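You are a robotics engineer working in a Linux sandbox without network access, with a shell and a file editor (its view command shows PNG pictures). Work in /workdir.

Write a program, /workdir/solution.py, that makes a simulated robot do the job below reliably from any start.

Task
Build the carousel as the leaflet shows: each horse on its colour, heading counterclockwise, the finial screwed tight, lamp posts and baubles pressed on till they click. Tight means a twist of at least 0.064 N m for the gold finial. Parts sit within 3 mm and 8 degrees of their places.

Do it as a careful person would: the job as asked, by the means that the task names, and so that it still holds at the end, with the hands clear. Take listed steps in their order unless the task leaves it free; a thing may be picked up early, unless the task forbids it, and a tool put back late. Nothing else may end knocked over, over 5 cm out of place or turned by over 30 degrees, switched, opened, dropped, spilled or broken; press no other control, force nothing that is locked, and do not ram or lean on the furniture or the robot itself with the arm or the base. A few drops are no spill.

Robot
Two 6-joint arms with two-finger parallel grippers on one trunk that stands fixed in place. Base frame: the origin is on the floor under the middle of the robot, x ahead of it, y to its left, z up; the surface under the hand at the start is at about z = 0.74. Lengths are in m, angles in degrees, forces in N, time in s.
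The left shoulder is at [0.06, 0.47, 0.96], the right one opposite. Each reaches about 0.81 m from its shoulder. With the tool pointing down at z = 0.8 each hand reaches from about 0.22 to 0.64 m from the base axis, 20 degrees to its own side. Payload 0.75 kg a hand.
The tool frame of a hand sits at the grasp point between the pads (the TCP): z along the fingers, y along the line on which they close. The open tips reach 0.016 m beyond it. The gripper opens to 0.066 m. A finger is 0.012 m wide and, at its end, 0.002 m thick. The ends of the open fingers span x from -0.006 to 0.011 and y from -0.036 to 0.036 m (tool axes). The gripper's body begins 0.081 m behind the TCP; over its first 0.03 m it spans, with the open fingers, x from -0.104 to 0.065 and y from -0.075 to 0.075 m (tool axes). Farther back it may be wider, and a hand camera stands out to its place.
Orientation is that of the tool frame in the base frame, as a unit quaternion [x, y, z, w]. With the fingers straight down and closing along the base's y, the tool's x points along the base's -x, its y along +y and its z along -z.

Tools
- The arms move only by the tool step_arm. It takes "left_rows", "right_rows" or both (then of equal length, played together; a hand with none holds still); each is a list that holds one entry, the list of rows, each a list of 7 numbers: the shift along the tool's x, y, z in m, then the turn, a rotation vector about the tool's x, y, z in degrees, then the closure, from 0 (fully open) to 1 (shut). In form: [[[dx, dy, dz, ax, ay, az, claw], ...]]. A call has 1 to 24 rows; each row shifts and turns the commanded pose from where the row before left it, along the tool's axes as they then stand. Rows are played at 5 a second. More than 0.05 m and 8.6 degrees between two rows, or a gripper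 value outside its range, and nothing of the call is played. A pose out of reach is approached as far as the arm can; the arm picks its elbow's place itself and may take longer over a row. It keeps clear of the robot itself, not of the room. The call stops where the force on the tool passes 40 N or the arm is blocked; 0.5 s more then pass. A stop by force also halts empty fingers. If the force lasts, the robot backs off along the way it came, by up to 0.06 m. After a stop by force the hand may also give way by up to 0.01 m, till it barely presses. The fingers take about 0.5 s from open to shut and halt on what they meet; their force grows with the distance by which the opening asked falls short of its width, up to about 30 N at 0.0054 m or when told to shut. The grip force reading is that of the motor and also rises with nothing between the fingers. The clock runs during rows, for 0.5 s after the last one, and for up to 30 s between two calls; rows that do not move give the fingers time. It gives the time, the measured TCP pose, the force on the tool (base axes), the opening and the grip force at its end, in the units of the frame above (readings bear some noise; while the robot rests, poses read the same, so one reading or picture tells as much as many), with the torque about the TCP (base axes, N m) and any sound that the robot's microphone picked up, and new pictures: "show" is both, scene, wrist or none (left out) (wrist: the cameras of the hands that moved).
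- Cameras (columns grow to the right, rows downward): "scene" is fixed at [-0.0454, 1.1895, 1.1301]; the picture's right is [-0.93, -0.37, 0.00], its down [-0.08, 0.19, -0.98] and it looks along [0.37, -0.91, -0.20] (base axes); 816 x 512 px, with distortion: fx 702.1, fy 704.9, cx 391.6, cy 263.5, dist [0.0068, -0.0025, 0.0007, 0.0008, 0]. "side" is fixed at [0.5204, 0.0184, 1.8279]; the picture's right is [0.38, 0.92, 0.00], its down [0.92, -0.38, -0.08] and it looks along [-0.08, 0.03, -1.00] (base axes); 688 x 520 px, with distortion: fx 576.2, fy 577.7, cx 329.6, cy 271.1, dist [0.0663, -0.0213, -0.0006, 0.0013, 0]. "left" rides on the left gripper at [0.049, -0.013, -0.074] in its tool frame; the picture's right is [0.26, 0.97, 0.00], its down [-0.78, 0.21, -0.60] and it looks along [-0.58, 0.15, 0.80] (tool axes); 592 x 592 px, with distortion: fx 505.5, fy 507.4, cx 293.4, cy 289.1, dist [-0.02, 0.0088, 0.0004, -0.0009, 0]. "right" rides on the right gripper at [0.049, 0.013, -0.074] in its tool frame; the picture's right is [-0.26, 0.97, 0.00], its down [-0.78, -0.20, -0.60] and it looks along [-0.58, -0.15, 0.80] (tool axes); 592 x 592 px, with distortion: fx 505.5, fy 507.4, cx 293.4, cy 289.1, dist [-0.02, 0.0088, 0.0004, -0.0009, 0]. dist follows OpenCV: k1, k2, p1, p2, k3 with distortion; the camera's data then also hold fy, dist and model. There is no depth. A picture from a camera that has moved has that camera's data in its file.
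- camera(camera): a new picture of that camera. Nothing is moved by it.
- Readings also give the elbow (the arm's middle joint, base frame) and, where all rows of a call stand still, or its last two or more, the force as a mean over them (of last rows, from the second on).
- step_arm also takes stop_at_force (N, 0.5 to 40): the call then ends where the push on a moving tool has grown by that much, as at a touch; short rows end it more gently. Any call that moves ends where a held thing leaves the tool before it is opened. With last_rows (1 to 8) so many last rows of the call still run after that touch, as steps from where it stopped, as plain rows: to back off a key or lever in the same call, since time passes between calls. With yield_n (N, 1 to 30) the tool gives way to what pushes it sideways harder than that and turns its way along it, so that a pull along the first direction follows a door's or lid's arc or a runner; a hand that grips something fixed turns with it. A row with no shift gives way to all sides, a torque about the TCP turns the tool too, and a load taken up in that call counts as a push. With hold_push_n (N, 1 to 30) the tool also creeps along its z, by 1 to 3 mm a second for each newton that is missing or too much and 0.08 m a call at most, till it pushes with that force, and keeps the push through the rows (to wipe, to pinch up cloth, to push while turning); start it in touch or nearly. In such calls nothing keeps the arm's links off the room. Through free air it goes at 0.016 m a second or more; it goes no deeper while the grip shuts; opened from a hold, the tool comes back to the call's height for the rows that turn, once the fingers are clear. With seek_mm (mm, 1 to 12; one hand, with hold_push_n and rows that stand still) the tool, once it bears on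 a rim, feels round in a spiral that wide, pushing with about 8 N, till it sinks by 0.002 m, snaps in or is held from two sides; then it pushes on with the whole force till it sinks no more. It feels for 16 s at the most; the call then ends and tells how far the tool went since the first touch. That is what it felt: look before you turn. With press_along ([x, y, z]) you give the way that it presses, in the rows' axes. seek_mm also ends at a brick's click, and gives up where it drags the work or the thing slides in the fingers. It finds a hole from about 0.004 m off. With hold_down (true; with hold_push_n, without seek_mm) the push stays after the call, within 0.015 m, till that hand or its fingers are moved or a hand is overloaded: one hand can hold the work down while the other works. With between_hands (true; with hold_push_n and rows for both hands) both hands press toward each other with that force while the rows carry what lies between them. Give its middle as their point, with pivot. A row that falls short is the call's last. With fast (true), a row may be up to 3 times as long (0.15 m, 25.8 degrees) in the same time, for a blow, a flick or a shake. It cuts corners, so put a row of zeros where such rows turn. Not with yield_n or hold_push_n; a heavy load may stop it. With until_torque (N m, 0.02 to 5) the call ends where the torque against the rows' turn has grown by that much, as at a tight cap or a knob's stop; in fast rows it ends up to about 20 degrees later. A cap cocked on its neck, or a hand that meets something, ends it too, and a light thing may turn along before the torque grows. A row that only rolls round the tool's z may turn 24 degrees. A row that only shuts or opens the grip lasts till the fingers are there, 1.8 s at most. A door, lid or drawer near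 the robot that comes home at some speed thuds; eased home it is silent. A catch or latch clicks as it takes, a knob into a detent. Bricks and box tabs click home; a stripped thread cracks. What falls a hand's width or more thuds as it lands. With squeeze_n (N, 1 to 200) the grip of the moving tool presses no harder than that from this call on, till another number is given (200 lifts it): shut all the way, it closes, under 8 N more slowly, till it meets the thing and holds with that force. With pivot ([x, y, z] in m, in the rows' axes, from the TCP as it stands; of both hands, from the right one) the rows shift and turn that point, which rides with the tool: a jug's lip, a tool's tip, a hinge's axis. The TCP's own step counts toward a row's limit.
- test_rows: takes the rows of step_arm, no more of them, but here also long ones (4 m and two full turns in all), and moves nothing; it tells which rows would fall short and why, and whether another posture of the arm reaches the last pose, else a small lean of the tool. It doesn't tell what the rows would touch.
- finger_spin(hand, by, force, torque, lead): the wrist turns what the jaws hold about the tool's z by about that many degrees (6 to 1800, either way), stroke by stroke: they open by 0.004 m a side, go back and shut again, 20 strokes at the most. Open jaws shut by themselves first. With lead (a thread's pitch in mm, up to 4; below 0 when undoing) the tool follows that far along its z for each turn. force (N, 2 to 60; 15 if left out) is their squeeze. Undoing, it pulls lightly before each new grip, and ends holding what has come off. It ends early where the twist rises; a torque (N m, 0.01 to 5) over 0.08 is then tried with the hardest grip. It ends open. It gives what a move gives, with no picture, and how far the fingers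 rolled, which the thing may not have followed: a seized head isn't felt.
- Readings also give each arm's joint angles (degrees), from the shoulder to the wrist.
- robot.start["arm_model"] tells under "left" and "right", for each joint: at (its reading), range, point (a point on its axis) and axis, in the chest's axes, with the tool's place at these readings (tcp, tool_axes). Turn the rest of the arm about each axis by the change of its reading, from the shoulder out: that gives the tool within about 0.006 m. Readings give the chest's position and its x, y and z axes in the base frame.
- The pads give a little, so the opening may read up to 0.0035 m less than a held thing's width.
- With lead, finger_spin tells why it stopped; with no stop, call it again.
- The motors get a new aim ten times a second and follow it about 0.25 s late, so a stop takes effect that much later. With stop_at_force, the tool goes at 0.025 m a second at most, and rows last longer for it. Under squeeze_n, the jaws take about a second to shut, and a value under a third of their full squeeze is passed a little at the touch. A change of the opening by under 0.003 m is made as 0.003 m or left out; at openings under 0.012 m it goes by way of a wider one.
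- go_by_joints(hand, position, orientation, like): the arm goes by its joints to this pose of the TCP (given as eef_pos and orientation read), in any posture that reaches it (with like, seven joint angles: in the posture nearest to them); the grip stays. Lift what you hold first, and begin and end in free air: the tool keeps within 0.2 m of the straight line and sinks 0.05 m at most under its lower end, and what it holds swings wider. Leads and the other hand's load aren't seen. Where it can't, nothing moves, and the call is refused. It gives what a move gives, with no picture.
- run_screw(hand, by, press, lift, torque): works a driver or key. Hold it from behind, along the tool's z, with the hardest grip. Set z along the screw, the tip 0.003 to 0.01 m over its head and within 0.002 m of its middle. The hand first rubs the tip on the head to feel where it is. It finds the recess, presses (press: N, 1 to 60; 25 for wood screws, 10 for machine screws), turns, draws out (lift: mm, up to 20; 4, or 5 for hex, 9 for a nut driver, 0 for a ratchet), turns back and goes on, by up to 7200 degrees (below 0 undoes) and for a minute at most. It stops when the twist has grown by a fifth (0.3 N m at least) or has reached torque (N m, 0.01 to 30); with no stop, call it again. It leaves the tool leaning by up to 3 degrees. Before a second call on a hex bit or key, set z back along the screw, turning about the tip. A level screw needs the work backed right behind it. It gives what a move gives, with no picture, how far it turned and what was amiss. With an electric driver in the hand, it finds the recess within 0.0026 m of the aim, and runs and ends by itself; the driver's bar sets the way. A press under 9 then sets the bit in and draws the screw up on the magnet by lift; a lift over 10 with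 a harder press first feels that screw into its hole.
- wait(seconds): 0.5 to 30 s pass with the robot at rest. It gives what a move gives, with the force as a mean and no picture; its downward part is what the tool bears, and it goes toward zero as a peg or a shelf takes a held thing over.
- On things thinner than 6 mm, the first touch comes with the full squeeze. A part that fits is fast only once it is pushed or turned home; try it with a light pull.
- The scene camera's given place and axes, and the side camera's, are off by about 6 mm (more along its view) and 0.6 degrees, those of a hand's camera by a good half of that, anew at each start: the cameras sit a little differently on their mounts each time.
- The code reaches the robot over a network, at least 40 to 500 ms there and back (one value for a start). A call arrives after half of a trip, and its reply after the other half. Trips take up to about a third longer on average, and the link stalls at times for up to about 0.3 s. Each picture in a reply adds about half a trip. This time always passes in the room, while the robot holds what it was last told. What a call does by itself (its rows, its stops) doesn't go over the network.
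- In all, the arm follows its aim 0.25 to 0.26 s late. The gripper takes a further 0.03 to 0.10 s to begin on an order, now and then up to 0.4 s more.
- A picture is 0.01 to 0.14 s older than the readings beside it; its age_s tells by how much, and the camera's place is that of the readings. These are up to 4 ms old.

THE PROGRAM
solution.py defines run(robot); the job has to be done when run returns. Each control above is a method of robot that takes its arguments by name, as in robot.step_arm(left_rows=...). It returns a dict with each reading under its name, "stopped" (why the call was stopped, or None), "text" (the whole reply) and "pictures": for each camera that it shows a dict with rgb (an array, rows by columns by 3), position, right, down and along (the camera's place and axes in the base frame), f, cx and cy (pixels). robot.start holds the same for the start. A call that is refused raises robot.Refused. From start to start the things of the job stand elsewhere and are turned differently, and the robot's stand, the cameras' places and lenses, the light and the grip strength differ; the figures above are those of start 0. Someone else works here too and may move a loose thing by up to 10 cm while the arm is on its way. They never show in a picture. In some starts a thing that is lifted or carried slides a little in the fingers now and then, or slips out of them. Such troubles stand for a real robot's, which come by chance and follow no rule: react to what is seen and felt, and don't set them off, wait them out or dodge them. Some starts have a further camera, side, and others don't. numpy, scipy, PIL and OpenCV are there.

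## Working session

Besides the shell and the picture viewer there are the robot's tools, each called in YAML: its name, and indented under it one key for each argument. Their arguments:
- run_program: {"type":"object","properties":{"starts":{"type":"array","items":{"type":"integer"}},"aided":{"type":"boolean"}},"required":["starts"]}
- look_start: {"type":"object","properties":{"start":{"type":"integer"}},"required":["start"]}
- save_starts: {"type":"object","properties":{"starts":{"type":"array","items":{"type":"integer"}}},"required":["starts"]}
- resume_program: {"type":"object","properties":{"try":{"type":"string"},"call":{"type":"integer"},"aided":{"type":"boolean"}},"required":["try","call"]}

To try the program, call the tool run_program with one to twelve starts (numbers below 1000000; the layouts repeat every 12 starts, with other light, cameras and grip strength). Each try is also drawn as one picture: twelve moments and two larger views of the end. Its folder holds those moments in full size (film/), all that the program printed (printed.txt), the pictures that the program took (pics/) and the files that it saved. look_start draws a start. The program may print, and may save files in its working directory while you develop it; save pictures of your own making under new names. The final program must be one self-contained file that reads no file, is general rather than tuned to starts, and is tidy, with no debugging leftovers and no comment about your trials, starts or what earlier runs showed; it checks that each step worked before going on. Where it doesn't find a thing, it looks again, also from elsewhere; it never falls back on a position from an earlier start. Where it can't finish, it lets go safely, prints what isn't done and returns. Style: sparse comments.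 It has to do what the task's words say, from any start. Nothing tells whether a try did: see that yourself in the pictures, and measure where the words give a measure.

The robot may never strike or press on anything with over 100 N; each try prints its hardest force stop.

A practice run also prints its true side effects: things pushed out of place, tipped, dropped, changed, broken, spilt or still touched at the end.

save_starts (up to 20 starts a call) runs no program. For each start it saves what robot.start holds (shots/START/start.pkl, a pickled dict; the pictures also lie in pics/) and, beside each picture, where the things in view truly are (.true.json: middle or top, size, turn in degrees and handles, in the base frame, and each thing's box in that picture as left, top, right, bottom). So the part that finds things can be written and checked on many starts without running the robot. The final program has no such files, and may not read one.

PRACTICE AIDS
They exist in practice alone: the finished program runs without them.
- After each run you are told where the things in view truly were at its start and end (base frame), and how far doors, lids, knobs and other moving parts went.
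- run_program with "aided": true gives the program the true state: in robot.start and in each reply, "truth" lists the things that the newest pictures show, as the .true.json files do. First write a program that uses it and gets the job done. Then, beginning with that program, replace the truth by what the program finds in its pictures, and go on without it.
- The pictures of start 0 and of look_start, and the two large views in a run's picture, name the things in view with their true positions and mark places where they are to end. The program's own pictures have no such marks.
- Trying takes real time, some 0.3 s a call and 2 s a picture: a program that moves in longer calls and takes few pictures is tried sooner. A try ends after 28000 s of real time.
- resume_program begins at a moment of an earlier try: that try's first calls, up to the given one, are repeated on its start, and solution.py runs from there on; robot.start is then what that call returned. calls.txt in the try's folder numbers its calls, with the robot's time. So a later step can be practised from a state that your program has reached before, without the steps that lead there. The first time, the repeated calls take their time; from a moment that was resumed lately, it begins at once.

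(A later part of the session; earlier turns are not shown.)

```bash
cd /workdir; cat src/10_core.py src/20_shapes.py
```

```text
"""Builds the toy carousel with both arms.

All poses are 4x4 matrices in the deck frame: origin in the middle of the carousel's deck, z up,
x toward the wind-up key. A part's own frame has its origin under its foot and z along its axis.
"""
import itertools

import cv2
import numpy as np
from scipy.sparse.csgraph import dijkstra
from scipy.spatial import ConvexHull, cKDTree
from scipy.spatial.transform import Rotation

DEG = np.pi / 180
MM = 1e-3
X, Y, Z = 0, 1, 2
DOWN = np.array([0, 0, -1.0])
LOOSE, HELD, MISSING, FITTED = range(4)
RANDOM = np.random.default_rng(1)
norm = np.linalg.norm
inv = np.linalg.inv


class Trouble(Exception):
    """A step did not work out; it may be tried again."""


class NoWay(Trouble):
    """An arm cannot get to a posture."""


# ---------------------------------------------------------------- geometry

def turn(axis, angle):
    angle = np.asarray(angle, float)
    m = np.tile(np.eye(4), angle.shape + (1, 1))
    i, j = (axis + 1) % 3, (axis + 2) % 3
    m[..., i, i] = m[..., j, j] = np.cos(angle)
    m[..., j, i] = np.sin(angle)
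    m[..., i, j] = -np.sin(angle)
    return m


def shift(x=0.0, y=0.0, z=0.0):
    p = np.stack(np.broadcast_arrays(x, y, z), -1)
    m = np.tile(np.eye(4), p.shape[:-1] + (1, 1))
    m[..., :3, 3] = p
    return m


def raised(pose, height):
    return shift(z=height) @ pose


def upright(pose):
    return shift(*pose[:3, 3]) @ turn(Z, np.arctan2(pose[1, 0], pose[0, 0]))


def frame(rotation, position):
    m = shift(*position)
    m[:3, :3] = rotation
    return m


def twist(v):
    """The pose of a shift v[:3] and a rotation vector v[3:]."""
    return frame(Rotation.from_rotvec(v[3:]).as_matrix(), v[:3])


def untwist(m):
    return np.r_[m[:3, 3], Rotation.from_matrix(m[:3, :3]).as_rotvec()]


def nudged(m, v):
    """The pose m shifted by v[:3] and turned about its own origin by v[3:], both in outer axes."""
    return frame(Rotation.from_rotvec(v[3:]).as_matrix() @ m[:3, :3], m[:3, 3] + v[:3])


def gap(a, b):
    """The nudge that takes pose a to pose b."""
    rotation = Rotation.from_matrix(b[..., :3, :3] @ np.swapaxes(a[..., :3, :3], -1, -2))
    return np.concatenate([b[..., :3, 3] - a[..., :3, 3], rotation.as_rotvec()], -1)


def apply(m, points):
    return np.asarray(points) @ np.swapaxes(m[..., :3, :3], -1, -2) + m[..., None, :3, 3]


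def unit(v):
    return v / (norm(v, axis=-1, keepdims=True) + 1e-12)


def wrap(angle, period=2 * np.pi):
    return (angle + period / 2) % period - period / 2


def between(a, b):
    """The shortest rotation vector that takes direction a to direction b."""
    axis = np.cross(a, b)
    return unit(axis) * np.arctan2(norm(axis), np.dot(a, b))


def bell(offsets, spread):
    return np.exp(-0.5 * (offsets ** 2).sum(-1) / spread ** 2)


def combos(*ranges):
    return np.array(list(itertools.product(*ranges)), float).T


# ---------------------------------------------------------------- shapes (given in mm)

WOOD, GREY, GOLD, WHITE, PURPLE, TEAL, PINK, BLACK, PALE, OTHER, HOLE = range(11)
TABLE_Z, TRAY_Z = -50 * MM, -38 * MM
TRAY_LOW, TRAY_HIGH = np.array([-105, -329]) * MM, np.array([125, 329]) * MM
DECK_RADIUS, KEY_SPOT = 79 * MM, np.array([90, 0]) * MM
TRAY_SOCKETS, SOCKET_DEPTH = combos((5, -60), (-140, -225, -295)).T * MM, 7 * MM
TRAY_PEGS = [(80, y) for y in (-130, -180, -230, -280)] + [(102, y) for y in (139, 191, 243, 295)] + [(-15, 295)]
PATCHES = (PURPLE, WHITE, PINK, TEAL)


def placed(m, faces):
    return [(apply(m, corners), colour) for corners, colour in faces]


def lathe(profile, sides=24):
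    """Faces of a turned body. Rows are (radius, height[, colours of the band that ends there])."""
    a = np.arange(sides + 1) * 2 * np.pi / sides
    rings = [np.c_[r * np.cos(a), r * np.sin(a), np.full(sides + 1, z)] for r, z, *_ in profile]
    faces, colours = [], None
    for row, low, high in zip(profile[1:], rings, rings[1:]):
        colours = row[2:] or colours
        for k in range(sides):
            faces.append((np.array([low[k], low[k + 1], high[k + 1], high[k]]), colours[k * len(colours) // sides]))
    return faces


def decal(outline, z, colour):
    return [(np.c_[outline, np.full(len(outline), z)], colour)]


def hull(low, high, colour):
    """Faces of the body between two counterclockwise convex outlines."""
    low, high = np.array(low, float), np.array(high, float)
    walls = [np.array([low[k - 1], low[k], high[k], high[k - 1]]) for k in range(len(low))]
    return [(corners, colour) for corners in walls + [low[::-1], high]]


def prism(outline, z0, z1, colour):
    return hull(decal(outline, z0, colour)[0][0], decal(outline, z1, colour)[0][0], colour)


def oblong(x0, x1, y0, y1):
    return [(x0, y0), (x1, y0), (x1, y1), (x0, y1)]


def square(half):
    return oblong(-half, half, -half, half)


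def disc(radius, sides=16):
    a = np.arange(sides) * 2 * np.pi / sides
    return radius * np.c_[np.cos(a), np.sin(a)]


def slab(outline, y0, y1, colour):
    """A side outline (x, z) drawn out along y."""
    return placed(turn(X, np.pi / 2), prism(outline, -y1, -y0, colour))


class Shape:
    """A triangle mesh with its edges and an even sprinkle of surface points."""

    def __init__(self, faces, spacing=3.0):
        fans = [((c[0], c[k], c[k + 1]), colour) for c, colour in faces for k in range(1, len(c) - 1)]
        corners = np.array([f[0] for f in fans]) * MM
        across = np.cross(corners[:, 1] - corners[:, 0], corners[:, 2] - corners[:, 0])
        real = norm(across, axis=1) > 1e-10
        self.corners, self.normals = corners[real], unit(across[real])
        self.colours = np.array([f[1] for f in fans])[real]
        users = {}
        for index, triangle in enumerate(np.round(self.corners, 6)):
            for k in range(3):
                users.setdefault(tuple(sorted((tuple(triangle[k - 1]), tuple(triangle[k])))), []).append(index)
        self.edges = np.array(list(users))
        self.sides = np.array([(u[0], u[-1]) for u in users.values()])
        a, b = self.sides.T
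        self.creased = (self.normals[a] * self.normals[b]).sum(1) < 0.6
        self.marked = (a == b) | (self.colours[a] != self.colours[b])
        area = norm(across[real], axis=1) / 2
        rng = np.random.default_rng(0)
        count = int(6 * area.sum() / (spacing * MM) ** 2) + 300
        owner = rng.choice(len(area), count, p=area / area.sum())
        points = (rng.dirichlet(np.ones(3), count)[:, :, None] * self.corners[owner]).sum(1)
        keep = np.unique(np.floor(points / (spacing * MM)), axis=0, return_index=True)[1]
        keep = rng.permutation(keep)
        self.points, self.owner = points[keep], owner[keep]
        self.vertices = np.unique(np.round(self.corners.reshape(-1, 3), 6), axis=0)
        self.tips = self.vertices[ConvexHull(self.vertices).vertices]
        self.middle = (self.vertices.min(0) + self.vertices.max(0)) / 2
        self.radius = norm(self.vertices - self.middle, axis=1).max()


def post_shape():
    return Shape(lathe([(0, 0), (2.2, 0, HOLE), (6.8, 0, GOLD), (6.8, 8), (2.3, 12), (2.3, 27), (6.5, 29, WHITE),
                        (6.5, 40), (6.8, 40.05, GOLD), (6.8, 41.5), (1, 45.7), (0, 46)]), 2)


def bauble_shape():
    return Shape(lathe([(0, 0), (2.2, 0, HOLE), (7, 0, PURPLE), (7, 9), (7.8, 11.3), (8.15, 14), (7.1, 18),
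                        (4.7, 20.9), (0, 22.6)]), 2)


def finial_shape():
    return Shape(lathe([(0, 0), (2.7, 0, HOLE), (11.9, 0, GOLD), (11.9, 12), (4, 16), (7.8, 20), (7.8, 24), (3.9, 29),
                        (0.7, 35), (0, 35)]), 2)


def barrel_faces(colour):
    return lathe([(0, 10), (16.1, 10, colour), (17.05, 11), (17.05, 11.9), (17.2, 11.95, GOLD), (17.2, 15.05),
                  (17.05, 15.1, colour), (17.05, 44.9), (17.2, 44.95, GOLD), (17.2, 48.1), (17.05, 48.15, colour),
                  (17.05, 49.1), (16.1, 50.1), (0, 50.1)], 32)


def key_faces(colour):
    """The square tenon of a column, and the lower one's socket."""
    tenon = hull(np.c_[square(6.5), [0] * 4], np.c_[square(8), [1.5] * 4], PALE)[:5] + prism(square(8), 1.5, 10, PALE)[:4]
    return tenon + (decal(square(8.4), 50.15, HOLE) if colour == TEAL else [])


def column_shape(colour):
    rod = lathe([(2.9, 50), (2.9, 103, GOLD), (2, 104), (0, 104)], 12) if colour == WHITE else []
    return Shape(barrel_faces(colour) + key_faces(colour) + rod, 2.5)


def horse_shape(colour):
    faces = prism(oblong(-8, 8, -4.9, 4.9), 0, 10.3, GOLD)
    faces += lathe([(1.95, 10.3), (1.95, 44, GOLD)], 10) + lathe([(1.95, 58), (1.95, 88, GOLD), (0, 88)], 10)
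    faces += slab([(-15.3, 43.3), (12.4, 43.2), (13.3, 50), (5, 57.4), (-12.5, 57.2), (-17, 54)], -6, 6, colour)
    faces += slab([(4, 56), (13.3, 50), (17.6, 63), (16.7, 70.6), (14, 72), (9.6, 65.6)], -6, 6, colour)
    faces += slab([(16.6, 63), (23, 59.5), (25.4, 62), (18.7, 70.3), (15, 70)], -6, 6, colour)
    faces += slab(oblong(-6.5, 3.6, 50, 58), -6.5, 6.5, GOLD)
    faces += slab([(3.6, 58), (7, 58), (12, 71), (9.9, 71), (5.4, 65)], -2, 2, GOLD)
    faces += slab([(-24.9, 44.7), (-17.7, 52.4), (-16, 55.7), (-21, 56.3), (-24.8, 51.8)], -2, 2, GOLD)
    for y0, y1 in ((-6, -2.2), (2.2, 6)):
        faces += slab([(-19.8, 31), (-13.2, 37.3), (-9.4, 45), (-14.5, 46), (-22.4, 31.6)], y0, y1, colour)
        faces += slab([(8.2, 44), (15.3, 37.8), (19.7, 37.6), (12.7, 47)], y0, y1, colour)
        faces += slab([(12.4, 30.8), (14.8, 30), (19.7, 37.6), (15.3, 37.8)], y0, y1, colour)
    return Shape(faces, 2.5)


def canopy_shape():
    stripes = (PINK, WHITE) * 8
    faces = lathe([(0, 0), (72.5, 0, OTHER), (72.5, 6, *stripes), (75.1, 7.3, GOLD), (75, 8.9), (72.9, 9.4),
                   (15, 30, *stripes), (15, 46, WHITE), (3.35, 46), (0, 46, HOLE)], 48)
    for k in range(4):
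        faces += placed(turn(Z, k * 90 * DEG) @ shift(54), lathe(
            [(7.9, 13), (7.9, 21.7, WHITE), (1.9, 21.7), (1.9, 26.5, GOLD), (0, 26.5)], 12))
    return Shape(faces, 3.5)


def deck_shape():
    faces = lathe([(79, -38), (77.5, -8, OTHER), (79, -8), (79, -5.8), (77.8, -5.8), (77.8, 0), (0, 0, WOOD)], 64)
    faces += decal(square(8.4), 0.05, HOLE)
    faces += prism(oblong(85, 94, -10, 10), -21.5, -18, OTHER) + prism(oblong(78, 85, -2, 2), -21.5, -18, OTHER)
    for k, colour in enumerate(PATCHES):
        faces += placed(turn(Z, k * 90 * DEG), decal([(60, -16), (60, 16), (48, 27), (36, 16), (36, -16)], 0.03, colour)
                        + decal(oblong(42.65, 53.35, -8.35, 8.35), 0.06, HOLE)
                        + placed(shift(47, 47), lathe([(1.9, 0), (1.9, 5.3, GOLD), (0, 5.3)], 12)))
    return Shape(faces, 4)


def tray_shape():
    (x0, y0), (x1, y1) = TRAY_LOW / MM, TRAY_HIGH / MM
    faces = decal(oblong(x0, x1, y0, y1), -38, GREY) + prism(oblong(x0, x1, y0, y1), -50, -38, OTHER)[:4]
    for x in (5, -60):
        faces += decal(oblong(x - 8.4, x + 8.4, -303.4, -286.6), -37.95, HOLE)
        for y in (-140, -225):
            faces += decal(oblong(x - 5.35, x + 5.35, y - 8.35, y + 8.35), -37.95, HOLE)
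    for x, y in TRAY_PEGS:
        faces += placed(shift(x, y, -38), lathe([(1.8, 0), (1.8, 4, OTHER), (0, 4)], 8))
    return Shape(faces, 30)


def finger_shape(side):
    """A finger in tool axes, shut; side is +1 or -1 for the one on that side of y."""
    sections = [(16, -3.5, 8.5, 0, 2), (-20, -13, 15, 4, 17), (-50, -25, 27, 7.5, 26), (-72, -20, 20, 8, 27)]
    rings = [np.c_[oblong(x0, x1, *sorted((side * y0, side * y1))), np.full(4, z)] for z, x0, x1, y0, y1 in sections]
    return Shape([face for high, low in zip(rings, rings[1:]) for face in hull(low, high, BLACK)], 4)


DECK, TRAY, BARREL = deck_shape(), tray_shape(), Shape(barrel_faces(OTHER))
FINGER, FINGER_MATE = finger_shape(1), finger_shape(-1)
```

```bash
cd /workdir; cat src/30_vision.py src/60_deck.py
```

```text
# ---------------------------------------------------------------- pictures

# Colour and its share, then middle and spread of log(r/g), log(b/g) and log brightness, with the tray as neutral grey.
SHADES = np.array([
    (WOOD, 0.75, 0.15, -0.28, 0.58, 0.03, 0.035, 0.12),
    (WOOD, 0.25, 0.17, -0.31, 0.25, 0.03, 0.04, 0.3),
    (GREY, 0.8, 0, 0, 0.03, 0.025, 0.025, 0.15),
    (GREY, 0.2, 0.02, -0.02, -0.3, 0.03, 0.035, 0.2),
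    (GOLD, 0.12, 0.12, -0.55, 0.6, 0.08, 0.15, 0.15),
    (GOLD, 0.55, 0.29, -0.8, 0.2, 0.05, 0.12, 0.3),
    (GOLD, 0.33, 0.4, -1, 0.05, 0.07, 0.18, 0.3),
    (WHITE, 0.35, 0.04, -0.16, 0.62, 0.03, 0.04, 0.15),
    (WHITE, 0.4, 0.01, -0.05, 0.65, 0.03, 0.04, 0.13),
    (WHITE, 0.25, 0.08, -0.16, 0.2, 0.05, 0.06, 0.25),
    (PURPLE, 1, 0.31, 0.55, 0.2, 0.06, 0.1, 0.35),
    (TEAL, 1, -0.7, -0.1, 0.1, 0.25, 0.05, 0.35),
    (PINK, 1, 0.62, 0.2, 0.45, 0.1, 0.08, 0.3),
    (BLACK, 1, 0.08, -0.11, -0.95, 0.06, 0.06, 0.3),
])
WOOD_TINT = np.array([0.56, 0.4, 0.12])
HUE_BINS, LIGHT_BINS = 0.25 * np.sinh(np.linspace(-2.7, 2, 70)), np.linspace(-1.8, 1, 26)


def colour_odds():
    """The odds of each colour for every bin of the three features."""
    features = combos(HUE_BINS, HUE_BINS, LIGHT_BINS).T
    odds = np.zeros((HOLE + 1, len(features)), np.float32)
    for colour, share, *row in SHADES:
        off = (((features - row[:3]) / row[3:]) ** 2).sum(1)
        odds[int(colour)] += share * (1 + off / 8) ** -5.5 / np.prod(row[3:])
    odds[OTHER] += 0.5
    odds /= odds.sum(0)
    odds[PALE] = odds[WHITE] + odds[GREY]
    return odds


ODDS = colour_odds()


def cast(origin, rays, scene):
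    """For each ray: distance, colour and index of the first of the scene's (shape, pose) pairs that it meets."""
    far = np.full(len(rays), np.inf)
    colour, which = np.full(len(rays), -1), np.full(len(rays), -1)
    for index, (shape, pose) in enumerate(scene):
        eye, own = (origin - pose[:3, 3]) @ pose[:3, :3], rays @ pose[:3, :3]
        near = np.flatnonzero(norm(np.cross(own, shape.middle - eye), axis=1) < shape.radius)
        corners = shape.corners - eye
        front = (corners[:, 0] * shape.normals).sum(1) < -1e-9
        if not len(near) or not front.any():
            continue
        a, b, c = corners[front].transpose(1, 0, 2)
        volume = (a * np.cross(b, c)).sum(1, keepdims=True)
        u, v, w = (np.float32(own[near]) @ np.float32(np.cross(p, q) / volume).T for p, q in ((b, c), (c, a), (a, b)))
        closeness = np.where(np.minimum(np.minimum(u, v), w) >= -1e-4, u + v + w, 0)
        first = closeness.argmax(1)
        distance = 1 / (closeness[np.arange(len(near)), first] + 1e-9)
        nearer = distance < np.minimum(far[near], 10)
        hit = near[nearer]
        far[hit], colour[hit], which[hit] = distance[nearer], shape.colours[front][first[nearer]], index
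    return far, colour, which


def ground(points):
    """Height of the table, the tray or the deck under these points."""
    x, y = points[..., 0], points[..., 1]
    on_tray = (x > TRAY_LOW[0]) & (x < TRAY_HIGH[0]) & (y > TRAY_LOW[1]) & (y < TRAY_HIGH[1])
    return np.where(x * x + y * y < DECK_RADIUS ** 2, 0, np.where(on_tray, TRAY_Z, TABLE_Z))


class View:
    """One picture, freed of distortion, with the pose of its camera."""

    def __init__(self, picture):
        self.focal = np.array([picture["f"], picture.get("fy", picture["f"])])
        self.centre = np.array([picture["cx"], picture["cy"]])
        lens = np.array([[self.focal[0], 0, self.centre[0]], [0, self.focal[1], self.centre[1]], [0, 0, 1]])
        self.rgb = cv2.undistort(picture["rgb"], lens, np.array(picture.get("dist", np.zeros(5)), float))
        self.size = np.array(self.rgb.shape[1::-1])
        u, _, vt = np.linalg.svd(np.c_[picture["right"], picture["down"], picture["along"]])
        self.read = frame(u @ vt, picture["position"])
        self.pose = self.read
        self.shades = self.covered = None
        self.screens = []

    def project(self, points):
        local = (points - self.pose[:3, 3]) @ self.pose[:3, :3]
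        return local[..., :2] / np.maximum(local[..., 2:], 1e-3) * self.focal + self.centre

    def rays(self, pixels):
        flat = (np.asarray(pixels, float) - self.centre) / self.focal
        return unit(np.concatenate([flat, np.ones(flat.shape[:-1] + (1,))], -1)) @ self.pose[:3, :3].T

    def on_level(self, pixels, z):
        rays = self.rays(pixels)
        return self.pose[:3, 3] + rays * (z - self.pose[2, 3]) / np.minimum(rays[..., 2:], -1e-3)

    def holds(self, pixels, margin=2):
        return ((pixels > margin) & (pixels < self.size - 1 - margin)).all(-1)

    def white_point(self):
        """Log colour of the tray in this picture's light, judged from the tray and table in view."""
        pixels = combos(range(8, self.size[0], 10), range(8, self.size[1], 10)).T.astype(int)
        shade = np.log(self.rgb[pixels[:, 1], pixels[:, 0]] + 6.0)
        points = self.on_level(pixels, TRAY_Z)
        bare = (np.abs(points[:, :2] - (-0.05, 0)) < (0.24, 0.55)).all(1) & (shade.max(1) > 4.2)
        warmth = shade[:, 0] - shade[:, 2]
        tray = bare & (ground(points) == TRAY_Z) & (warmth < 0.25) & (norm(points[:, :2], axis=1) > 0.1)
        table = bare & (ground(points) == TABLE_Z) & (warmth > 0.25) & (shade[:, 0] < np.log(256))
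        votes = np.r_[shade[tray], shade[table] - WOOD_TINT]
        return np.median(votes, 0) if len(votes) > 150 else None

    def features(self, white):
        shade = np.log(cv2.GaussianBlur(np.float32(self.rgb), (0, 0), 0.8) + 6) - np.float32(white)
        return np.dstack([shade[..., 0] - shade[..., 1], shade[..., 2] - shade[..., 1], shade.max(2)])

    def classify(self, white):
        bins = [np.searchsorted((edges[1:] + edges[:-1]) / 2, feature)
                for edges, feature in zip((HUE_BINS, HUE_BINS, LIGHT_BINS), np.moveaxis(self.features(white), 2, 0))]
        self.shades = np.int32((bins[0] * len(HUE_BINS) + bins[1]) * len(LIGHT_BINS) + bins[2])

    def index(self, pixels):
        index = np.clip(pixels + 0.5, 0, self.size - 1).astype(int)
        return index[..., 1], index[..., 0]

    def share(self, pixels, colours):
        """How surely each pixel has the given colour."""
        return ODDS[colours, self.shades[self.index(pixels)]]

    def cover(self, things):
        """Marks where these (shape, pose) pairs and the fingers stand in the picture."""
        self.covered = np.zeros(self.rgb.shape[:2], np.uint8)
        for shape, pose in [*things, *self.screens]:
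            corners = apply(pose, shape.corners)
            facing = ((self.pose[:3, 3] - corners[:, 0]) * (shape.normals @ pose[:3, :3].T)).sum(1) > 0
            ahead = ((corners - self.pose[:3, 3]) @ self.pose[:3, 2]).max(1) > 0.01
            if self.holds(self.project(corners), -200).any():
                for triangle in np.int32(np.clip(self.project(corners[facing & ahead]), -3e4, 3e4)):
                    cv2.fillConvexPoly(self.covered, triangle, 1)
        self.covered = cv2.dilate(self.covered, np.ones((3, 3), np.uint8))

    def shows(self, pixels):
        return self.holds(pixels) & (self.covered[self.index(pixels)] == 0)

    def outline(self, shape, pose, others=(), pitch=5):
        """Points on the visible edges of a shape: place, picture normal and the colours behind and ahead."""
        eye = self.pose[:3, 3]
        facing = (((eye - pose[:3, 3]) @ pose[:3, :3] - shape.corners[:, 0]) * shape.normals).sum(1) > 0
        a, b = facing[shape.sides.T]
        ends = apply(pose, shape.edges[(a != b) | (a & shape.marked)].reshape(-1, 3)).reshape(-1, 2, 3)
        ends = ends[((ends - eye) @ self.pose[:3, 2] > 0.01).any(1)]
        reach = np.maximum(norm(ends.mean(1) - eye, axis=1), 0.03)
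        across = norm(np.cross(ends[:, 1] - ends[:, 0], unit(ends.mean(1) - eye)), axis=1)
        marks = np.r_[0, np.cumsum(across / reach * self.focal[0])]
        along = np.arange(pitch / 2, marks[-1], max(pitch, marks[-1] / 700))
        edge = np.searchsorted(marks, along) - 1
        step = ends[edge, 1] - ends[edge, 0]
        points = ends[edge, 0] + step * ((along - marks[edge]) / np.diff(marks)[edge])[:, None]
        pixels = self.project(points)
        tangents = unit(self.project(points + unit(step) * 1e-4) - pixels)
        normals = tangents[:, ::-1] * (1, -1)
        inside = self.holds(pixels, 5)
        points, pixels, normals = points[inside], pixels[inside], normals[inside]
        scene = [(shape, pose), *others, *self.screens]
        rays = self.rays(np.r_[pixels - 1.2 * normals, pixels + 1.2 * normals])
        far, colour, which = (v.reshape(2, -1) for v in cast(eye, rays, scene))
        depth = norm(points - eye, axis=1)
        own = (which == 0) & (np.abs(far - depth) < 0.004 + 0.012 * depth)
        clear = (far > depth - 0.002) | own
        keep = own.any(0) & clear.all(0) & (colour[0] != colour[1])
        colour = np.where((which == 0) | (colour == colour[::-1]), colour, -1)
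        keep &= ((colour >= 0) & (colour != OTHER)).any(0)
        return points[keep], normals[keep], colour[:, keep]

    def match(self, points, normals, colours, reach):
        """Looks along each normal for the edge; gives its pixel and a weight from 0 to 1."""
        steps = np.arange(-reach - 4, reach + 4.1)
        pixels = self.project(points)
        line = pixels[:, None] + normals[:, None] * steps[:, None]
        aside = normals[:, None, ::-1] * (1, -1)
        profile = np.log(6 + sum(cv2.remap(self.rgb, np.float32(line + k * aside), None, cv2.INTER_LINEAR)
                                 / 3 for k in (-1.2, 0, 1.2)))
        linear = np.exp(profile)
        slope = linear[:, 2:] - linear[:, :-2]
        slope = norm(slope, axis=2) + norm(slope - slope.mean(2, keepdims=True), axis=2)
        strength = slope[:, 3:-3]

        def sides(values):
            n = len(steps) - 8
            return ((values[:, 1:1 + n] + values[:, 2:2 + n]) / 2, (values[:, 6:6 + n] + values[:, 7:7 + n]) / 2)

        fit = np.zeros_like(strength)
        light = sides(profile.mean(2))
        for side, colour in enumerate(colours):
            found = sides(self.share(line, np.maximum(colour, 0)[:, None]))
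            contrast = np.where((colour == HOLE)[:, None], np.clip(3 * (light[1 - side] - light[side]), 0, 1),
                                found[side] * (1 - found[1 - side]))
            fit = np.maximum(fit, contrast * ((colour >= 0) & (colour != OTHER))[:, None])
        dark = np.maximum(*sides(self.share(line, BLACK))) * ~np.isin(colours, (BLACK, HOLE, OTHER)).any(0)[:, None]
        peak = (strength >= slope[:, 2:-4]) & (strength > slope[:, 4:-2]) & self.holds(line[:, 4:-4])
        merit = peak * (0.08 + 0.92 * fit) * (1 - 0.9 * dark) * np.minimum(strength / 25, 1)
        best = (merit * np.sqrt(strength) * np.exp(-0.7 * (steps[4:-4] / reach) ** 2)).argmax(1)
        rows = np.arange(len(points))
        before, top, after = (slope[rows, best + 3 + k] for k in (-1, 0, 1))
        offset = steps[best + 4] + np.clip(0.5 * (before - after) / (before - 2 * top + after - 1e-6), -1, 1)
        return pixels + normals * offset[:, None], merit[rows, best]

    def slopes(self, points, normals, about):
        """How far each point moves along its picture normal per nudge of its body about a point."""
        local = (points - self.pose[:3, 3]) @ self.pose[:3, :3]
        pull = normals * self.focal / local[:, 2:]
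        pull = np.c_[pull, -(pull * local[:, :2]).sum(1) / local[:, 2]] @ self.pose[:3, :3].T
        return np.c_[pull, np.cross(points - about, pull)]

    def evidence(self, shape, pose, others, reach, about, pitch=5):
        """Normal equations for a nudge of the shape, and how many of its edge points were seen and met."""
        points, normals, colours = self.outline(shape, pose, others, pitch)
        if len(points) < 4:
            return np.zeros((0, 6)), np.zeros(0), np.zeros(0)
        found, weight = self.match(points, normals, colours, reach)
        return self.slopes(points, normals, about), ((found - self.project(points)) * normals).sum(1), weight


def solve(slopes, offsets, weights, stiffness, pull, reach):
    """Robust least squares for a nudge; the prior has this stiffness and wants the nudge `pull`."""
    nudge, noise = np.zeros(6), max(0.5, reach / 5)
    for scale in (4, 2.5, 1.5, 1):
        w = weights / (1 + ((offsets - slopes @ nudge) / (noise * scale)) ** 2) ** 2 / noise ** 2 / 4
        firmness = slopes.T @ (w[:, None] * slopes) + stiffness
        nudge = np.linalg.solve(firmness, slopes.T @ (w * offsets) + stiffness @ pull)
    return nudge, firmness


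def fit_shape(shape, pose, views, prior, others=(), reaches=(8, 5, 3, 2)):
    """Fits a pose to the edges in the views. prior(pose) gives a stiffness and the nudge that it wants.

    Returns the pose, the share of edge points that were met, their number, and the pose's stiffness."""
    for reach in reaches:
        about = apply(pose, shape.middle[None])[0]
        slopes, offsets, weights = (np.concatenate(v) for v in zip(*(
            view.evidence(shape, pose, others, reach, about) for view in views)))
        nudge, firmness = solve(slopes, offsets, weights, *prior(pose), reach)
        pose = shift(*about) @ twist(nudge) @ shift(*-about) @ pose
    met = np.minimum(2 * weights, 1) / (1 + ((offsets - slopes @ nudge) / 1.2) ** 4)
    return pose, met.sum() / (len(met) + 3), len(met), firmness


# ---------------------------------------------------------------- finding the deck

def deck_pattern(yaw, step):
    """Weights for the colours of the deck's top as seen from above, turned by yaw."""
    xy = np.moveaxis(np.mgrid[-26:27, -26:27], 0, -1).reshape(-1, 2) * step
    eye = np.array([0, 0, 2.0])
    colour = cast(eye, unit(np.c_[xy, 0 * xy[:, 0]] - eye), [(DECK, turn(Z, yaw))])[1].reshape(53, 53)
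    top = (colour >= 0) & (colour != HOLE)
    return {c: np.float32((colour == c) / (colour == c).sum() - (c != WOOD) * 2 * (top & (colour != c)) / top.sum())
            for c in (WOOD, PURPLE, TEAL, PINK)}


def spot_deck(view, span, yaws, step=3 * MM):
    """Where the deck's colours fit best, as a pose, or None."""
    half = round(span / step) + 26
    xy = np.moveaxis(np.mgrid[-half:half + 1, -half:half + 1], 0, -1) * step
    pixels = view.project(np.dstack([xy, 0 * xy[..., 0]]))
    maps = {c: np.float32(view.share(pixels, c) * view.holds(pixels)) for c in (WOOD, PURPLE, TEAL, PINK)}
    best, pose = 1.7, None
    for yaw in yaws:
        score = sum(cv2.matchTemplate(maps[c], weights, cv2.TM_CCORR) for c, weights in deck_pattern(yaw, step).items())
        if score.max() > best:
            i, j = np.unravel_index(score.argmax(), score.shape)
            best, pose = score.max(), shift(*xy[i + 26, j + 26]) @ turn(Z, yaw)
    return pose


def sight_deck(view, guess=None, others=()):
    """Measures the camera's pose against the deck and adds it to the arm's calibration."""
    start = np.eye(4) if guess is None else guess
    stiffness = np.diag(np.repeat([1 / 0.02, 1 / (4 * DEG)], 3) ** 2)
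    reaches = (4, 3, 2) if guess is None else (14, 10, 7, 5, 3, 2, 2)
    pose, met, count, firmness = fit_shape(DECK, start, [view], lambda p: (stiffness, gap(p, start)), others, reaches)
    if met < 0.55 or met * count < 40:
        return None
    camera = inv(pose) @ view.pose
    lever = np.eye(6)
    lever[:3, 3:] = -np.cross(camera[:3, 3] - DECK.middle, np.eye(3))
    return camera, lever.T @ (firmness - 0.9 * stiffness) @ lever
```

```bash
cd /workdir; cat src/40_arm.py src/50_room.py
```

```text
# ---------------------------------------------------------------- arms

UPPER_ARM, FOREARM, HAND = np.array([0.06, 0, 0.3]), 0.3, 0.1997
JOINT_LOW = np.array([-175, -104, 2, -175, -105, -175]) * DEG
JOINT_HIGH = np.array([175, 70, 178, 175, 126, 175]) * DEG
FULL_OPENING, PAD_END, PAD_HALF = 66 * MM, np.array([2.5, 0, 16]) * MM, 6 * MM
FRICTION = np.array([0.26, 0.85, 0.42, 0.15, 0.18, 0.3]) * DEG
COMPLIANCE = np.array([0.38, 0.29, 0.25, 0.5, 0.34, 1.75]) * DEG
JITTER = np.array([0.08, 0.2, 0.25, 0.3, 0.25, 0.3]) * DEG
RUNWAY, RUNWAY_TILTS = 9 * MM, combos(*[(-2, -1, 0, 1, 2)] * 3).T * DEG
SHOULDER, JOINT_WEIGHTS = np.eye(6)[1], np.array([1, 1, 0.8, 0.35, 0.35, 0.2])
PARKED = np.array([0, -17, 110, 0, 85, 0]) * DEG
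WORKPLACE = shift(0.52, 0, 0.79)
# Spread of the joint zeros, of the camera on its bracket and of the shoulder's place beside the deck.
ERROR_SPREAD = np.r_[[2.5 * DEG] * 6, [3.5 * MM] * 3, [0.4 * DEG] * 3, 0.05, 0.05, 0.012, 0.7 * DEG, 0.7 * DEG, 3 * DEG]
READING_SPREAD = np.r_[[0.15 * MM] * 3, [0.045 * DEG] * 3]


def links(q):
    """Frames of the upper arm, the forearm and the tool, seen from the shoulder."""
    q = np.moveaxis(q, -1, 0)
    upper = turn(Z, q[0]) @ turn(Y, q[1])
    fore = upper @ shift(*UPPER_ARM) @ turn(Y, q[2])
    return upper, fore, fore @ shift(z=FOREARM) @ turn(Z, q[3]) @ turn(Y, q[4]) @ turn(Z, q[5]) @ shift(z=HAND)


def angles(tool, near=None):
    """The joint angles of tool poses seen from the shoulder, with the wrist posture nearest to `near`."""
    wrist = tool[..., :3, 3] - HAND * tool[..., :3, 2]
    span, upper = norm(wrist, axis=-1), norm(UPPER_ARM)
    waist = np.arctan2(wrist[..., 1], wrist[..., 0])
    slope = np.arccos(wrist[..., 2] / span)
    lift = slope - np.arccos(np.clip((upper ** 2 + span ** 2 - FOREARM ** 2) / (2 * upper * span), -1, 1))
    droop = slope + np.arccos(np.clip((FOREARM ** 2 + span ** 2 - upper ** 2) / (2 * FOREARM * span), -1, 1))
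    lift = lift - np.arctan2(UPPER_ARM[0], UPPER_ARM[2])
    rest = turn(Y, -droop) @ turn(Z, -waist) @ tool
    q = np.stack([waist, lift, droop - lift, np.arctan2(rest[..., 1, 2], rest[..., 0, 2]),
                  np.arccos(np.clip(rest[..., 2, 2], -1, 1)), np.arctan2(rest[..., 2, 1], -rest[..., 2, 0])], -1)
    flipped = wrap(q * (1, 1, 1, 1, -1, 1) + (0, 0, 0, np.pi, 0, np.pi))
    if near is None:
        flip = np.abs(q[..., 3]) > 110 * DEG
    else:
        flip = np.abs(wrap(flipped - near)).sum(-1) < np.abs(wrap(q - near)).sum(-1)
    return np.where(flip[..., None], flipped, q)


def sag(q):
    """How far the soft joints hang beyond their command under the arm's own weight."""
    upper, fore, tool = links(q)
    hand = 0.1 * tool[..., :3, 2] - 0.03 * tool[..., :3, 0]
    outward = np.stack([np.cos(q[..., 0]), np.sin(q[..., 0]), 0 * q[..., 0]], -1)
    elbow, forearm, reach = ((v * outward).sum(-1) for v in (fore[..., :3, 3], FOREARM * fore[..., :3, 2], hand))
    moment = np.cross(hand, (0, 0, -1))
    pitch = (fore @ turn(Z, q[..., 3]))[..., :3, 1]
    return DEG * np.stack([0 * elbow, 3.8 * elbow + 1.5 * forearm + 0.5 * reach, 1.9 * forearm + 1.5 * reach,
                           4 * (moment * fore[..., :3, 2]).sum(-1), 2.5 * (moment * pitch).sum(-1),
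                           5 * (moment * tool[..., :3, 2]).sum(-1)], -1)


def jacobian(q, point):
    """Shift and turn of a point on the tool (in tool axes) per radian of each joint."""
    poses = links(q + 1e-6 * np.eye(7, 6, -1))[2] @ shift(*point)
    return np.array([gap(poses[0], pose) for pose in poses[1:]]).T / 1e-6


def strain(q):
    """A cost for awkward postures, infinite where the arm cannot work."""
    room = np.minimum(q - JOINT_LOW, JOINT_HIGH - q).min(-1) / DEG
    bend, pitch = q[..., 2] / DEG, np.abs(q[..., 4]) / DEG
    cost = sum(most * np.clip((soft - value) / (soft - hard), 0, None) ** 2 + np.where(value < hard, np.inf, 0)
               for value, hard, soft, most in ((room, 5, 14, 1), (bend, 29, 52, 1.5), (pitch, 13, 40, 3)))
    return cost + np.where(np.abs(q[..., 0]) > 100 * DEG, np.inf, 0)


class Arm:
    """One arm: its calibration against the deck and its moves. Joint angles q are as read."""

    def __init__(self, robot, side):
        self.robot, self.side = robot, side
        sign = 1 if side == "right" else -1
        self.signs = np.array([sign, 1, 1, sign, 1, sign])
        self.shoulder = shift(*np.add(robot.start["chest position"], robot.start["arm_model"][side]["point"][1]))
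        self.whites, self.sounds, self.mishaps = [], [], []
        self.note(robot.start)
        self.aim, self.bias, self.claw = self.q - sag(self.q), np.zeros(6), 0.0
        self.command = links(self.aim)[2]
        self.bracket = inv(self.shoulder @ links(self.q)[2]) @ View(robot.start["pictures"][side]).read
        self.stand = inv(WORKPLACE) @ self.shoulder
        self.errors, self.sightings = np.zeros(18), []
        self.part = self.hold = self.run = None

    def note(self, reply):
        def read(name):
            return np.array(reply[f"{self.side}_{name}"], float)

        tool = frame(Rotation.from_quat(read("orientation")).as_matrix(), read("eef_pos"))
        self.q = angles(inv(self.shoulder) @ tool, np.delete(read("joint angles"), 2) * DEG * self.signs)
        self.wrench, self.opening = np.r_[read("contact_force"), read("moment")], float(read("opening"))
        self.reply = reply
        self.sounds += [str(reply["heard"])] if reply.get("heard") else []

    @property
    def base(self):
        return self.stand @ twist(self.errors[12:])

    @property
    def mount(self):
        return self.bracket @ twist(self.errors[6:12])

    def tool(self, q=None):
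        return self.base @ links((self.q if q is None else q) + self.errors[:6])[2]

    def held(self):
        return self.tool() @ self.hold

    def joints(self, tool, near=None):
        return angles(inv(self.base) @ tool, near) - self.errors[:6]

    def cost(self, q):
        """A cost for awkward postures and for those near one that has failed."""
        return strain(q + self.errors[:6]) + sum(3 * bell((q - bad) * JOINT_WEIGHTS, 8 * DEG) for bad in self.mishaps)

    def cameras(self, q, errors):
        return self.stand @ twist(errors[12:]) @ links(q + errors[:6])[2] @ self.bracket @ twist(errors[6:12])

    def calibrate(self, q, camera, firmness):
        """Takes in one more measured camera pose and fits the arm's errors to all of them."""
        spread = inv(firmness) + np.diag(READING_SPREAD ** 2)
        self.sightings.append((q, camera, np.linalg.cholesky(inv(spread)).T))
        qs, cameras, weights = (np.array(v) for v in zip(*self.sightings))

        def misses(errors):
            return (weights @ gap(cameras, self.cameras(qs, errors))[..., None])[..., 0]

        trust = np.ones(len(qs))
        for _ in range(5):
            now = misses(self.errors)
            slopes = np.stack([misses(self.errors + step) - now for step in 1e-5 * np.diag(ERROR_SPREAD)], -1) / 1e-5
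            slopes, now = (slopes * trust[:, None, None]).reshape(-1, 18), (now * trust[:, None]).ravel()
            self.errors = self.errors - ERROR_SPREAD * np.linalg.solve(
                slopes.T @ slopes + np.eye(18), slopes.T @ now + self.errors / ERROR_SPREAD)
            trust = 1 / np.sqrt(1 + (misses(self.errors) ** 2).sum(1) / 40)
        return norm(misses(self.errors)[-1])

    def swing(self, q):
        """Goes by the joints, straight to this posture; False if the robot refuses."""
        aim = q - sag(q) + FRICTION * np.clip((q - self.q) / FRICTION, -1, 1)
        tool = self.shoulder @ links(aim)[2]
        try:
            self.note(self.robot.go_by_joints(hand=self.side, position=tool[:3, 3].tolist(),
                                              orientation=Rotation.from_matrix(tool[:3, :3]).as_quat().tolist(),
                                              like=np.insert(aim * self.signs / DEG, 2, 0).tolist()))
        except self.robot.Refused:
            return False
        self.aim, self.command, self.bias = aim, links(aim)[2], np.zeros(6)
        self.take_stock()
        return True

    def take_stock(self):
        """Raises Trouble if the last move lost the part or was stopped."""
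        stop, part = self.reply["stopped"], self.part
        if stop:
            self.aim, self.command = self.q, links(self.q)[2]
        if part and (self.opening < MM or "left the tool" in str(stop)):
            self.release(self.held(), MISSING)
            raise Trouble(f"the {part.kind.name} slipped out of the hand")
        if stop:
            self.mishaps.append(self.q)
            raise Trouble(f"the {self.side} arm was stopped")

    def release(self, pose, state):
        self.part.pose, self.part.state = pose, state
        self.part = self.hold = None

    def play(self, aims, opening=None, **options):
        """Plays these commanded postures, one a row."""
        if opening is not None:
            self.claw = float(np.clip(1 - opening / FULL_OPENING, 0, 1))
        path = [self.aim]
        for aim in aims:
            if np.abs(aim - path[-1]).max() > 60 * DEG:
                raise Trouble(f"the {self.side} arm cannot follow that path")
            for pieces in itertools.count(1):
                postures = np.linspace(path[-1], aim, pieces + 1)
                steps = gap(links(postures[:-1])[2], links(postures[1:])[2])
                if (norm(steps.reshape(-1, 2, 3), axis=2) < (0.045, 8.3 * DEG)).all():
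                    break
            path += list(postures[1:])
        for first in range(1, len(path), 24):
            rows = []
            for self.aim in path[first:first + 24]:
                step = untwist(inv(self.command) @ links(self.aim)[2])
                shifted, turned = step[:3].round(4), (step[3:] / DEG).round(2)
                self.command = self.command @ twist(np.r_[shifted, turned * DEG])
                rows.append([*shifted.tolist(), *turned.tolist(), self.claw])
            self.note(self.robot.step_arm(**{f"{self.side}_rows": [rows]}, **options))
            self.take_stock()

    def rest(self, rows=1, opening=None, **options):
        self.play([self.aim] * rows, opening, **options)

    def course(self, tools, pace):
        """Commands that take the tool straight through these poses, allowing for sag and friction."""
        aims, start, q = [], self.tool(), self.q
        drag = np.clip((self.aim - self.bias - q + sag(q)) / FRICTION, -1, 1)
        for tool in tools:
            step = gap(start, tool)
            count = int(max(norm(step[:3]) / pace, norm(step[3:]) / (7.7 * DEG))) + 1
            for share in np.arange(1, count + 1) / count:
                before, q = q, self.joints(nudged(start, step * share), q)
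                drag = np.clip(drag + (q - before) / (0.06 * DEG), -1, 1)
                aims.append(q - sag(q) + FRICTION * drag + self.bias)
            start = tool
        return aims

    def glide(self, *tools, pace=0.02, **options):
        self.play(self.course(tools, pace), **options)

    def slacken(self, **options):
        """Takes all push off the tool."""
        self.play([self.q - sag(self.q)], **options)

    def motions(self, point):
        """How a point of the tool moves per radian of each joint."""
        return self.base[:3, :3] @ jacobian(self.q + self.errors[:6], point)[:3]

    def give(self, force, point):
        """The change of command that makes a point of the tool push with this force."""
        return COMPLIANCE * (force @ self.motions(point))

    def land(self, tool, **options):
        """Rises and comes down on this pose with every joint sliding, so that friction acts alike each time."""
        q, drag = self.joints(tool, self.q), FRICTION * np.sign(self.run)
        here, there = self.q - sag(self.q) - drag, q - sag(q) + self.bias
        top = there - drag - 2 * self.run
        end = there + drag
        self.play([here, here - self.run / 2, top, top, end - 1.5 * self.run, end - self.run, end, end], **options)

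    def confirm(self, tool, slack):
        """Raises Trouble unless the fingertips have got this near to a pose."""
        if norm(apply(self.tool() - tool, [PAD_END])) > slack:
            self.mishaps.append(self.joints(tool, self.q))
            raise Trouble(f"the {self.side} hand falls short")

    def poise(self, tool, point, tolerance, tries=4):
        """Lands on a pose in free air till a point of the tool is near enough, learning how far the joints fall short."""
        q, place = self.joints(tool, self.q), tool @ shift(*point)
        tops = [nudged(place, np.r_[0, 0, RUNWAY, tilt]) for tilt in RUNWAY_TILTS]
        runs = q - self.joints(np.array(tops) @ shift(*-point), q)
        self.run = runs[((np.abs(runs) / JITTER).min(1) - np.abs(runs).max(1) // (8 * DEG)).argmax()]
        for attempt in range(tries):
            self.land(tool)
            self.bias = self.bias + (q - self.q) / (1.2 + attempt)
            if norm(apply(self.tool(), [point])[0] - place[:3, 3]) < tolerance:
                break

    def lift(self, height, pace=0.02):
        """Goes straight up, drawing in where the arm would be stretched too far, or else by the shoulder alone."""
        tool = raised(self.tool(), height)
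        inward = unit(np.r_[(self.base - tool)[:2, 3], 0])
        tools = shift(*np.outer(inward, np.arange(0, height, 3 * MM))) @ tool
        aims = self.course([tools[np.argmax(self.joints(tools, self.q)[:, 2] + self.errors[2] > 22 * DEG)]], pace)
        if np.abs(np.diff([self.aim, *aims], axis=0)).max() > 30 * DEG:
            aims = [self.aim - SHOULDER * (2 * height + 2 * FRICTION)]
        self.play(aims)

    def locate(self, view):
        """Gives a view of this arm its camera's pose and the fingers that stand in it."""
        tool = self.tool(view.q)
        view.pose = tool @ self.mount
        view.screens = [(FINGER, tool @ shift(y=view.opening / 2)), (FINGER_MATE, tool @ shift(y=-view.opening / 2))]

    def look(self):
        self.rest(show="wrist")
        view = View(self.reply["pictures"][self.side])
        view.arm, view.q, view.opening = self, self.q, self.opening
        self.locate(view)
        white = view.white_point()
        if white is not None and self.part is None:
            self.whites.append(white)
        view.classify(np.median(self.whites or [(4.9, 4.85, 4.8)], 0))
        return view

# ---------------------------------------------------------------- room to move

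CELL = 1.5 * MM
CORNER = np.array([-0.45, -0.8])
FLOOR_PLAN = CORNER + CELL * np.moveaxis(np.mgrid[:600, :1068], 0, -1)
TRAVEL_MARGINS = np.array([3, 10, 20]) * MM


def hand_points():
    """Points on a fingertip, on the rest of that finger and on the hand's body, in tool axes."""
    body = prism(oblong(-20, 22, -77, 77), -98, -72, BLACK) + prism(oblong(20, 64, -25, 25), -93, -69, BLACK)
    body += prism(oblong(-113, -65, -22, 22), -134, -98, BLACK) + prism(oblong(-65, 20, -25, 25), -130, -90, BLACK)
    body += lathe([(38, -240), (38, -130, BLACK)], 12)
    tip = np.r_[FINGER.vertices, FINGER.points]
    finger = np.r_[FINGER.vertices, Shape([(c / MM, BLACK) for c in FINGER.corners], 9).points]
    return tip[tip[:, 2] > -8 * MM], finger[finger[:, 2] <= -8 * MM], Shape(body, 15)


TIP_POINTS, FINGER_POINTS, BODY = hand_points()
BODY_POINTS = BODY.points
SLEEVE = Shape(lathe([(0, 0), (40, 0, BLACK), (40, 330), (0, 330)], 8), 22)


def limbs(arm):
    """The (shape, pose) pairs of an arm from the elbow on."""
    _, fore, tool = (arm.base @ link for link in links(arm.q + arm.errors[:6]))
    return [(FINGER, tool @ shift(y=arm.opening / 2)), (FINGER_MATE, tool @ shift(y=-arm.opening / 2)), (BODY, tool),
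            (SLEEVE, fore)]


def burden(arm):
    return [(arm.part.shape, arm.tool() @ arm.hold)] if arm.part else []


def cells(points):
    return np.clip(((points[..., :2] - CORNER) / CELL + 0.5).astype(int), 0, np.array(FLOOR_PLAN.shape[:2]) - 1)


def stamp(heights, shape, pose):
    """Raises the height map to cover a shape."""
    points = apply(pose, np.r_[shape.points, shape.vertices])
    np.maximum.at(heights, tuple(cells(points).T), points[:, 2])


class Terrain:
    """A height map of everything that the hands must stay clear of, and the things that hang above it."""

    def __init__(self, heights, things=(), hanging=()):
        self.heights, self.widened = heights.copy(), {}
        for shape, pose in things:
            stamp(self.heights, shape, pose)
        self.hanging = hanging and cKDTree(np.concatenate([apply(pose, shape.points[:600]) for shape, pose in hanging]))

    def height(self, points, margin):
        size = 2 * round(margin / CELL) + 1
        if size not in self.widened:
            self.widened[size] = cv2.dilate(self.heights, cv2.getStructuringElement(cv2.MORPH_ELLIPSE, (size, size)))
        index = cells(points)
        return self.widened[size][index[..., 0], index[..., 1]]

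    def headroom(self, poses, points, margin):
        """For each pose, the least height of its points over all that lies within the margin of them."""
        rooms = [np.zeros(0)]
        for first in range(0, len(poses), 400):
            placed_points = apply(np.float32(poses[first:first + 400]), np.float32(points))
            rooms.append((placed_points[..., 2] - self.height(placed_points, margin)).min(1))
        return np.concatenate(rooms)

    def clears(self, tools, opening, extra=0.0):
        """Whether the hand is free at each of these poses; extra widens its margins."""
        free = np.ones(len(tools), bool)
        for points, margin, lift in ((TIP_POINTS, 1.5 * MM, -1.5 * MM), (FINGER_POINTS, 3 * MM, 0)):
            points = points + (0, opening / 2, 0)
            free[free] = self.headroom(tools[free], np.r_[points, points * (1, -1, 1)], margin + extra) > lift
        free[free] = self.headroom(tools[free], BODY_POINTS, 9 * MM + extra) > 5 * MM + extra
        return free

    def passes(self, arm, postures, margin):
        """Whether the hand and its load keep this far from everything in each posture."""
        fingers = np.r_[FINGER.vertices, FINGER_POINTS] + (0, arm.opening / 2, 0)
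        points = np.r_[fingers, fingers * (1, -1, 1), BODY_POINTS]
        if arm.part:
            points = np.r_[points, apply(arm.hold, arm.part.shape.points[:400])]
        tools = arm.tool(postures)
        free = (self.headroom(tools, points, margin) > margin) & self.spares(arm, postures)
        if self.hanging:
            sleeves = arm.base @ links(postures[free] + arm.errors[:6])[1]
            limb = np.concatenate([apply(tools[free], points[::2]), apply(sleeves, SLEEVE.points)], 1)
            free[free] = np.isinf(self.hanging.query(limb, distance_upper_bound=margin + 12 * MM)[0]).all(1)
        return free

    def spares(self, arm, postures):
        """Whether the forearm is free in each posture."""
        return self.headroom(arm.base @ links(postures + arm.errors[:6])[1], SLEEVE.points, 15 * MM) > 5 * MM


def detours(arm, q):
    """Postures above and behind this one."""
    lifted = q - np.array([6, 14, 26])[:, None] * DEG * SHOULDER
    backed = arm.joints(shift(z=np.array([0.01, 0.04, 0.06])) @ arm.tool(q) @ shift(z=np.array([-0.04, -0.04, -0.1])), q)
    return np.r_[lifted, backed, [np.r_[q[0], PARKED[1:5], q[5]]]]


def travel(arm, goal, terrain):
    """Takes the arm to a posture by its joints, round what is in the way."""
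    def level(postures):
        return sum(terrain.passes(arm, postures, margin) for margin in TRAVEL_MARGINS)

    def blocked(a, b):
        path = np.linspace(a, b, 3 + int(norm((b - a) * JOINT_WEIGHTS) / (1.2 * DEG)))
        from_ends = norm(arm.tool(path)[:, None, :3, 3] - arm.tool(ends)[:, :3, 3], axis=2)
        needed = np.minimum((end_levels + np.maximum(from_ends // (20 * MM) - 1, -0.5)).min(1), len(TRAVEL_MARGINS))
        return (level(path) < np.floor(needed)).any()

    ends = np.array([arm.q, goal])
    end_levels = level(ends)
    nodes = np.r_[detours(arm, arm.q), detours(arm, goal)]
    share = RANDOM.uniform(0, 1, (80, 1))
    scatter = RANDOM.normal((0, -12, 0, 0, 0, 0), (14, 14, 20, 25, 25, 25), (80, 6)) * DEG
    nodes = np.r_[nodes, share * arm.q + (1 - share) * goal + scatter]
    nodes = nodes[arm.cost(nodes) < 6]
    nodes = np.r_[ends, nodes[terrain.passes(arm, nodes, TRAVEL_MARGINS[-1])]]
    lengths = norm((nodes - nodes[:, None]) * JOINT_WEIGHTS, axis=2) + 20 * DEG
    here, checked, refusals = 0, set(), 0
    for _ in range(300):
        costs, onward = dijkstra(lengths, indices=1, return_predecessors=True)
        if not np.isfinite(costs[here]):
            break
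        route = [here]
        while route[-1] != 1:
            route.append(onward[route[-1]])
        a, b = next((leg for leg in zip(route, route[1:]) if leg not in checked), route[:2])
        if (a, b) not in checked:
            checked.add((a, b))
            if not blocked(nodes[a], nodes[b]):
                continue
        elif swing_far(arm, nodes[b]):
            if b == 1:
                return
            here = b
            continue
        elif (refusals := refusals + 1) > 3:
            break
        lengths[a, b] = lengths[b, a] = np.inf
    arm.mishaps.append(goal)
    raise NoWay(f"the {arm.side} arm finds no free way")


def swing_far(arm, goal, depth=2):
    """Swings to a posture, by halves where the robot refuses the whole way."""
    return arm.swing(goal) or depth > 0 and swing_far(arm, (arm.q + goal) / 2, depth - 1) and swing_far(
        arm, goal, depth - 1)


def viewpoints(arm, target, distances, terrain, margin):
    """Postures from which the arm's camera faces the target: the postures, their lines of sight and costs."""
    azimuth, lean, spin, distance = combos(range(0, 360, 30), (8, 22, 36, 50, 64), range(0, 360, 30), distances)
    cameras = turn(Z, azimuth * DEG) @ turn(Y, np.pi - lean * DEG) @ turn(Z, spin * DEG) @ arm.mount
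    cameras[:, :3, 3] = target - cameras[:, :3, 2] * distance[:, None]
    q = arm.joints(cameras @ inv(arm.mount))
    cost = arm.cost(q)
    good = np.isfinite(cost)
    good[good] = terrain.passes(arm, q[good], margin)
    return q[good], cameras[good, :3, 2], cost[good]
```

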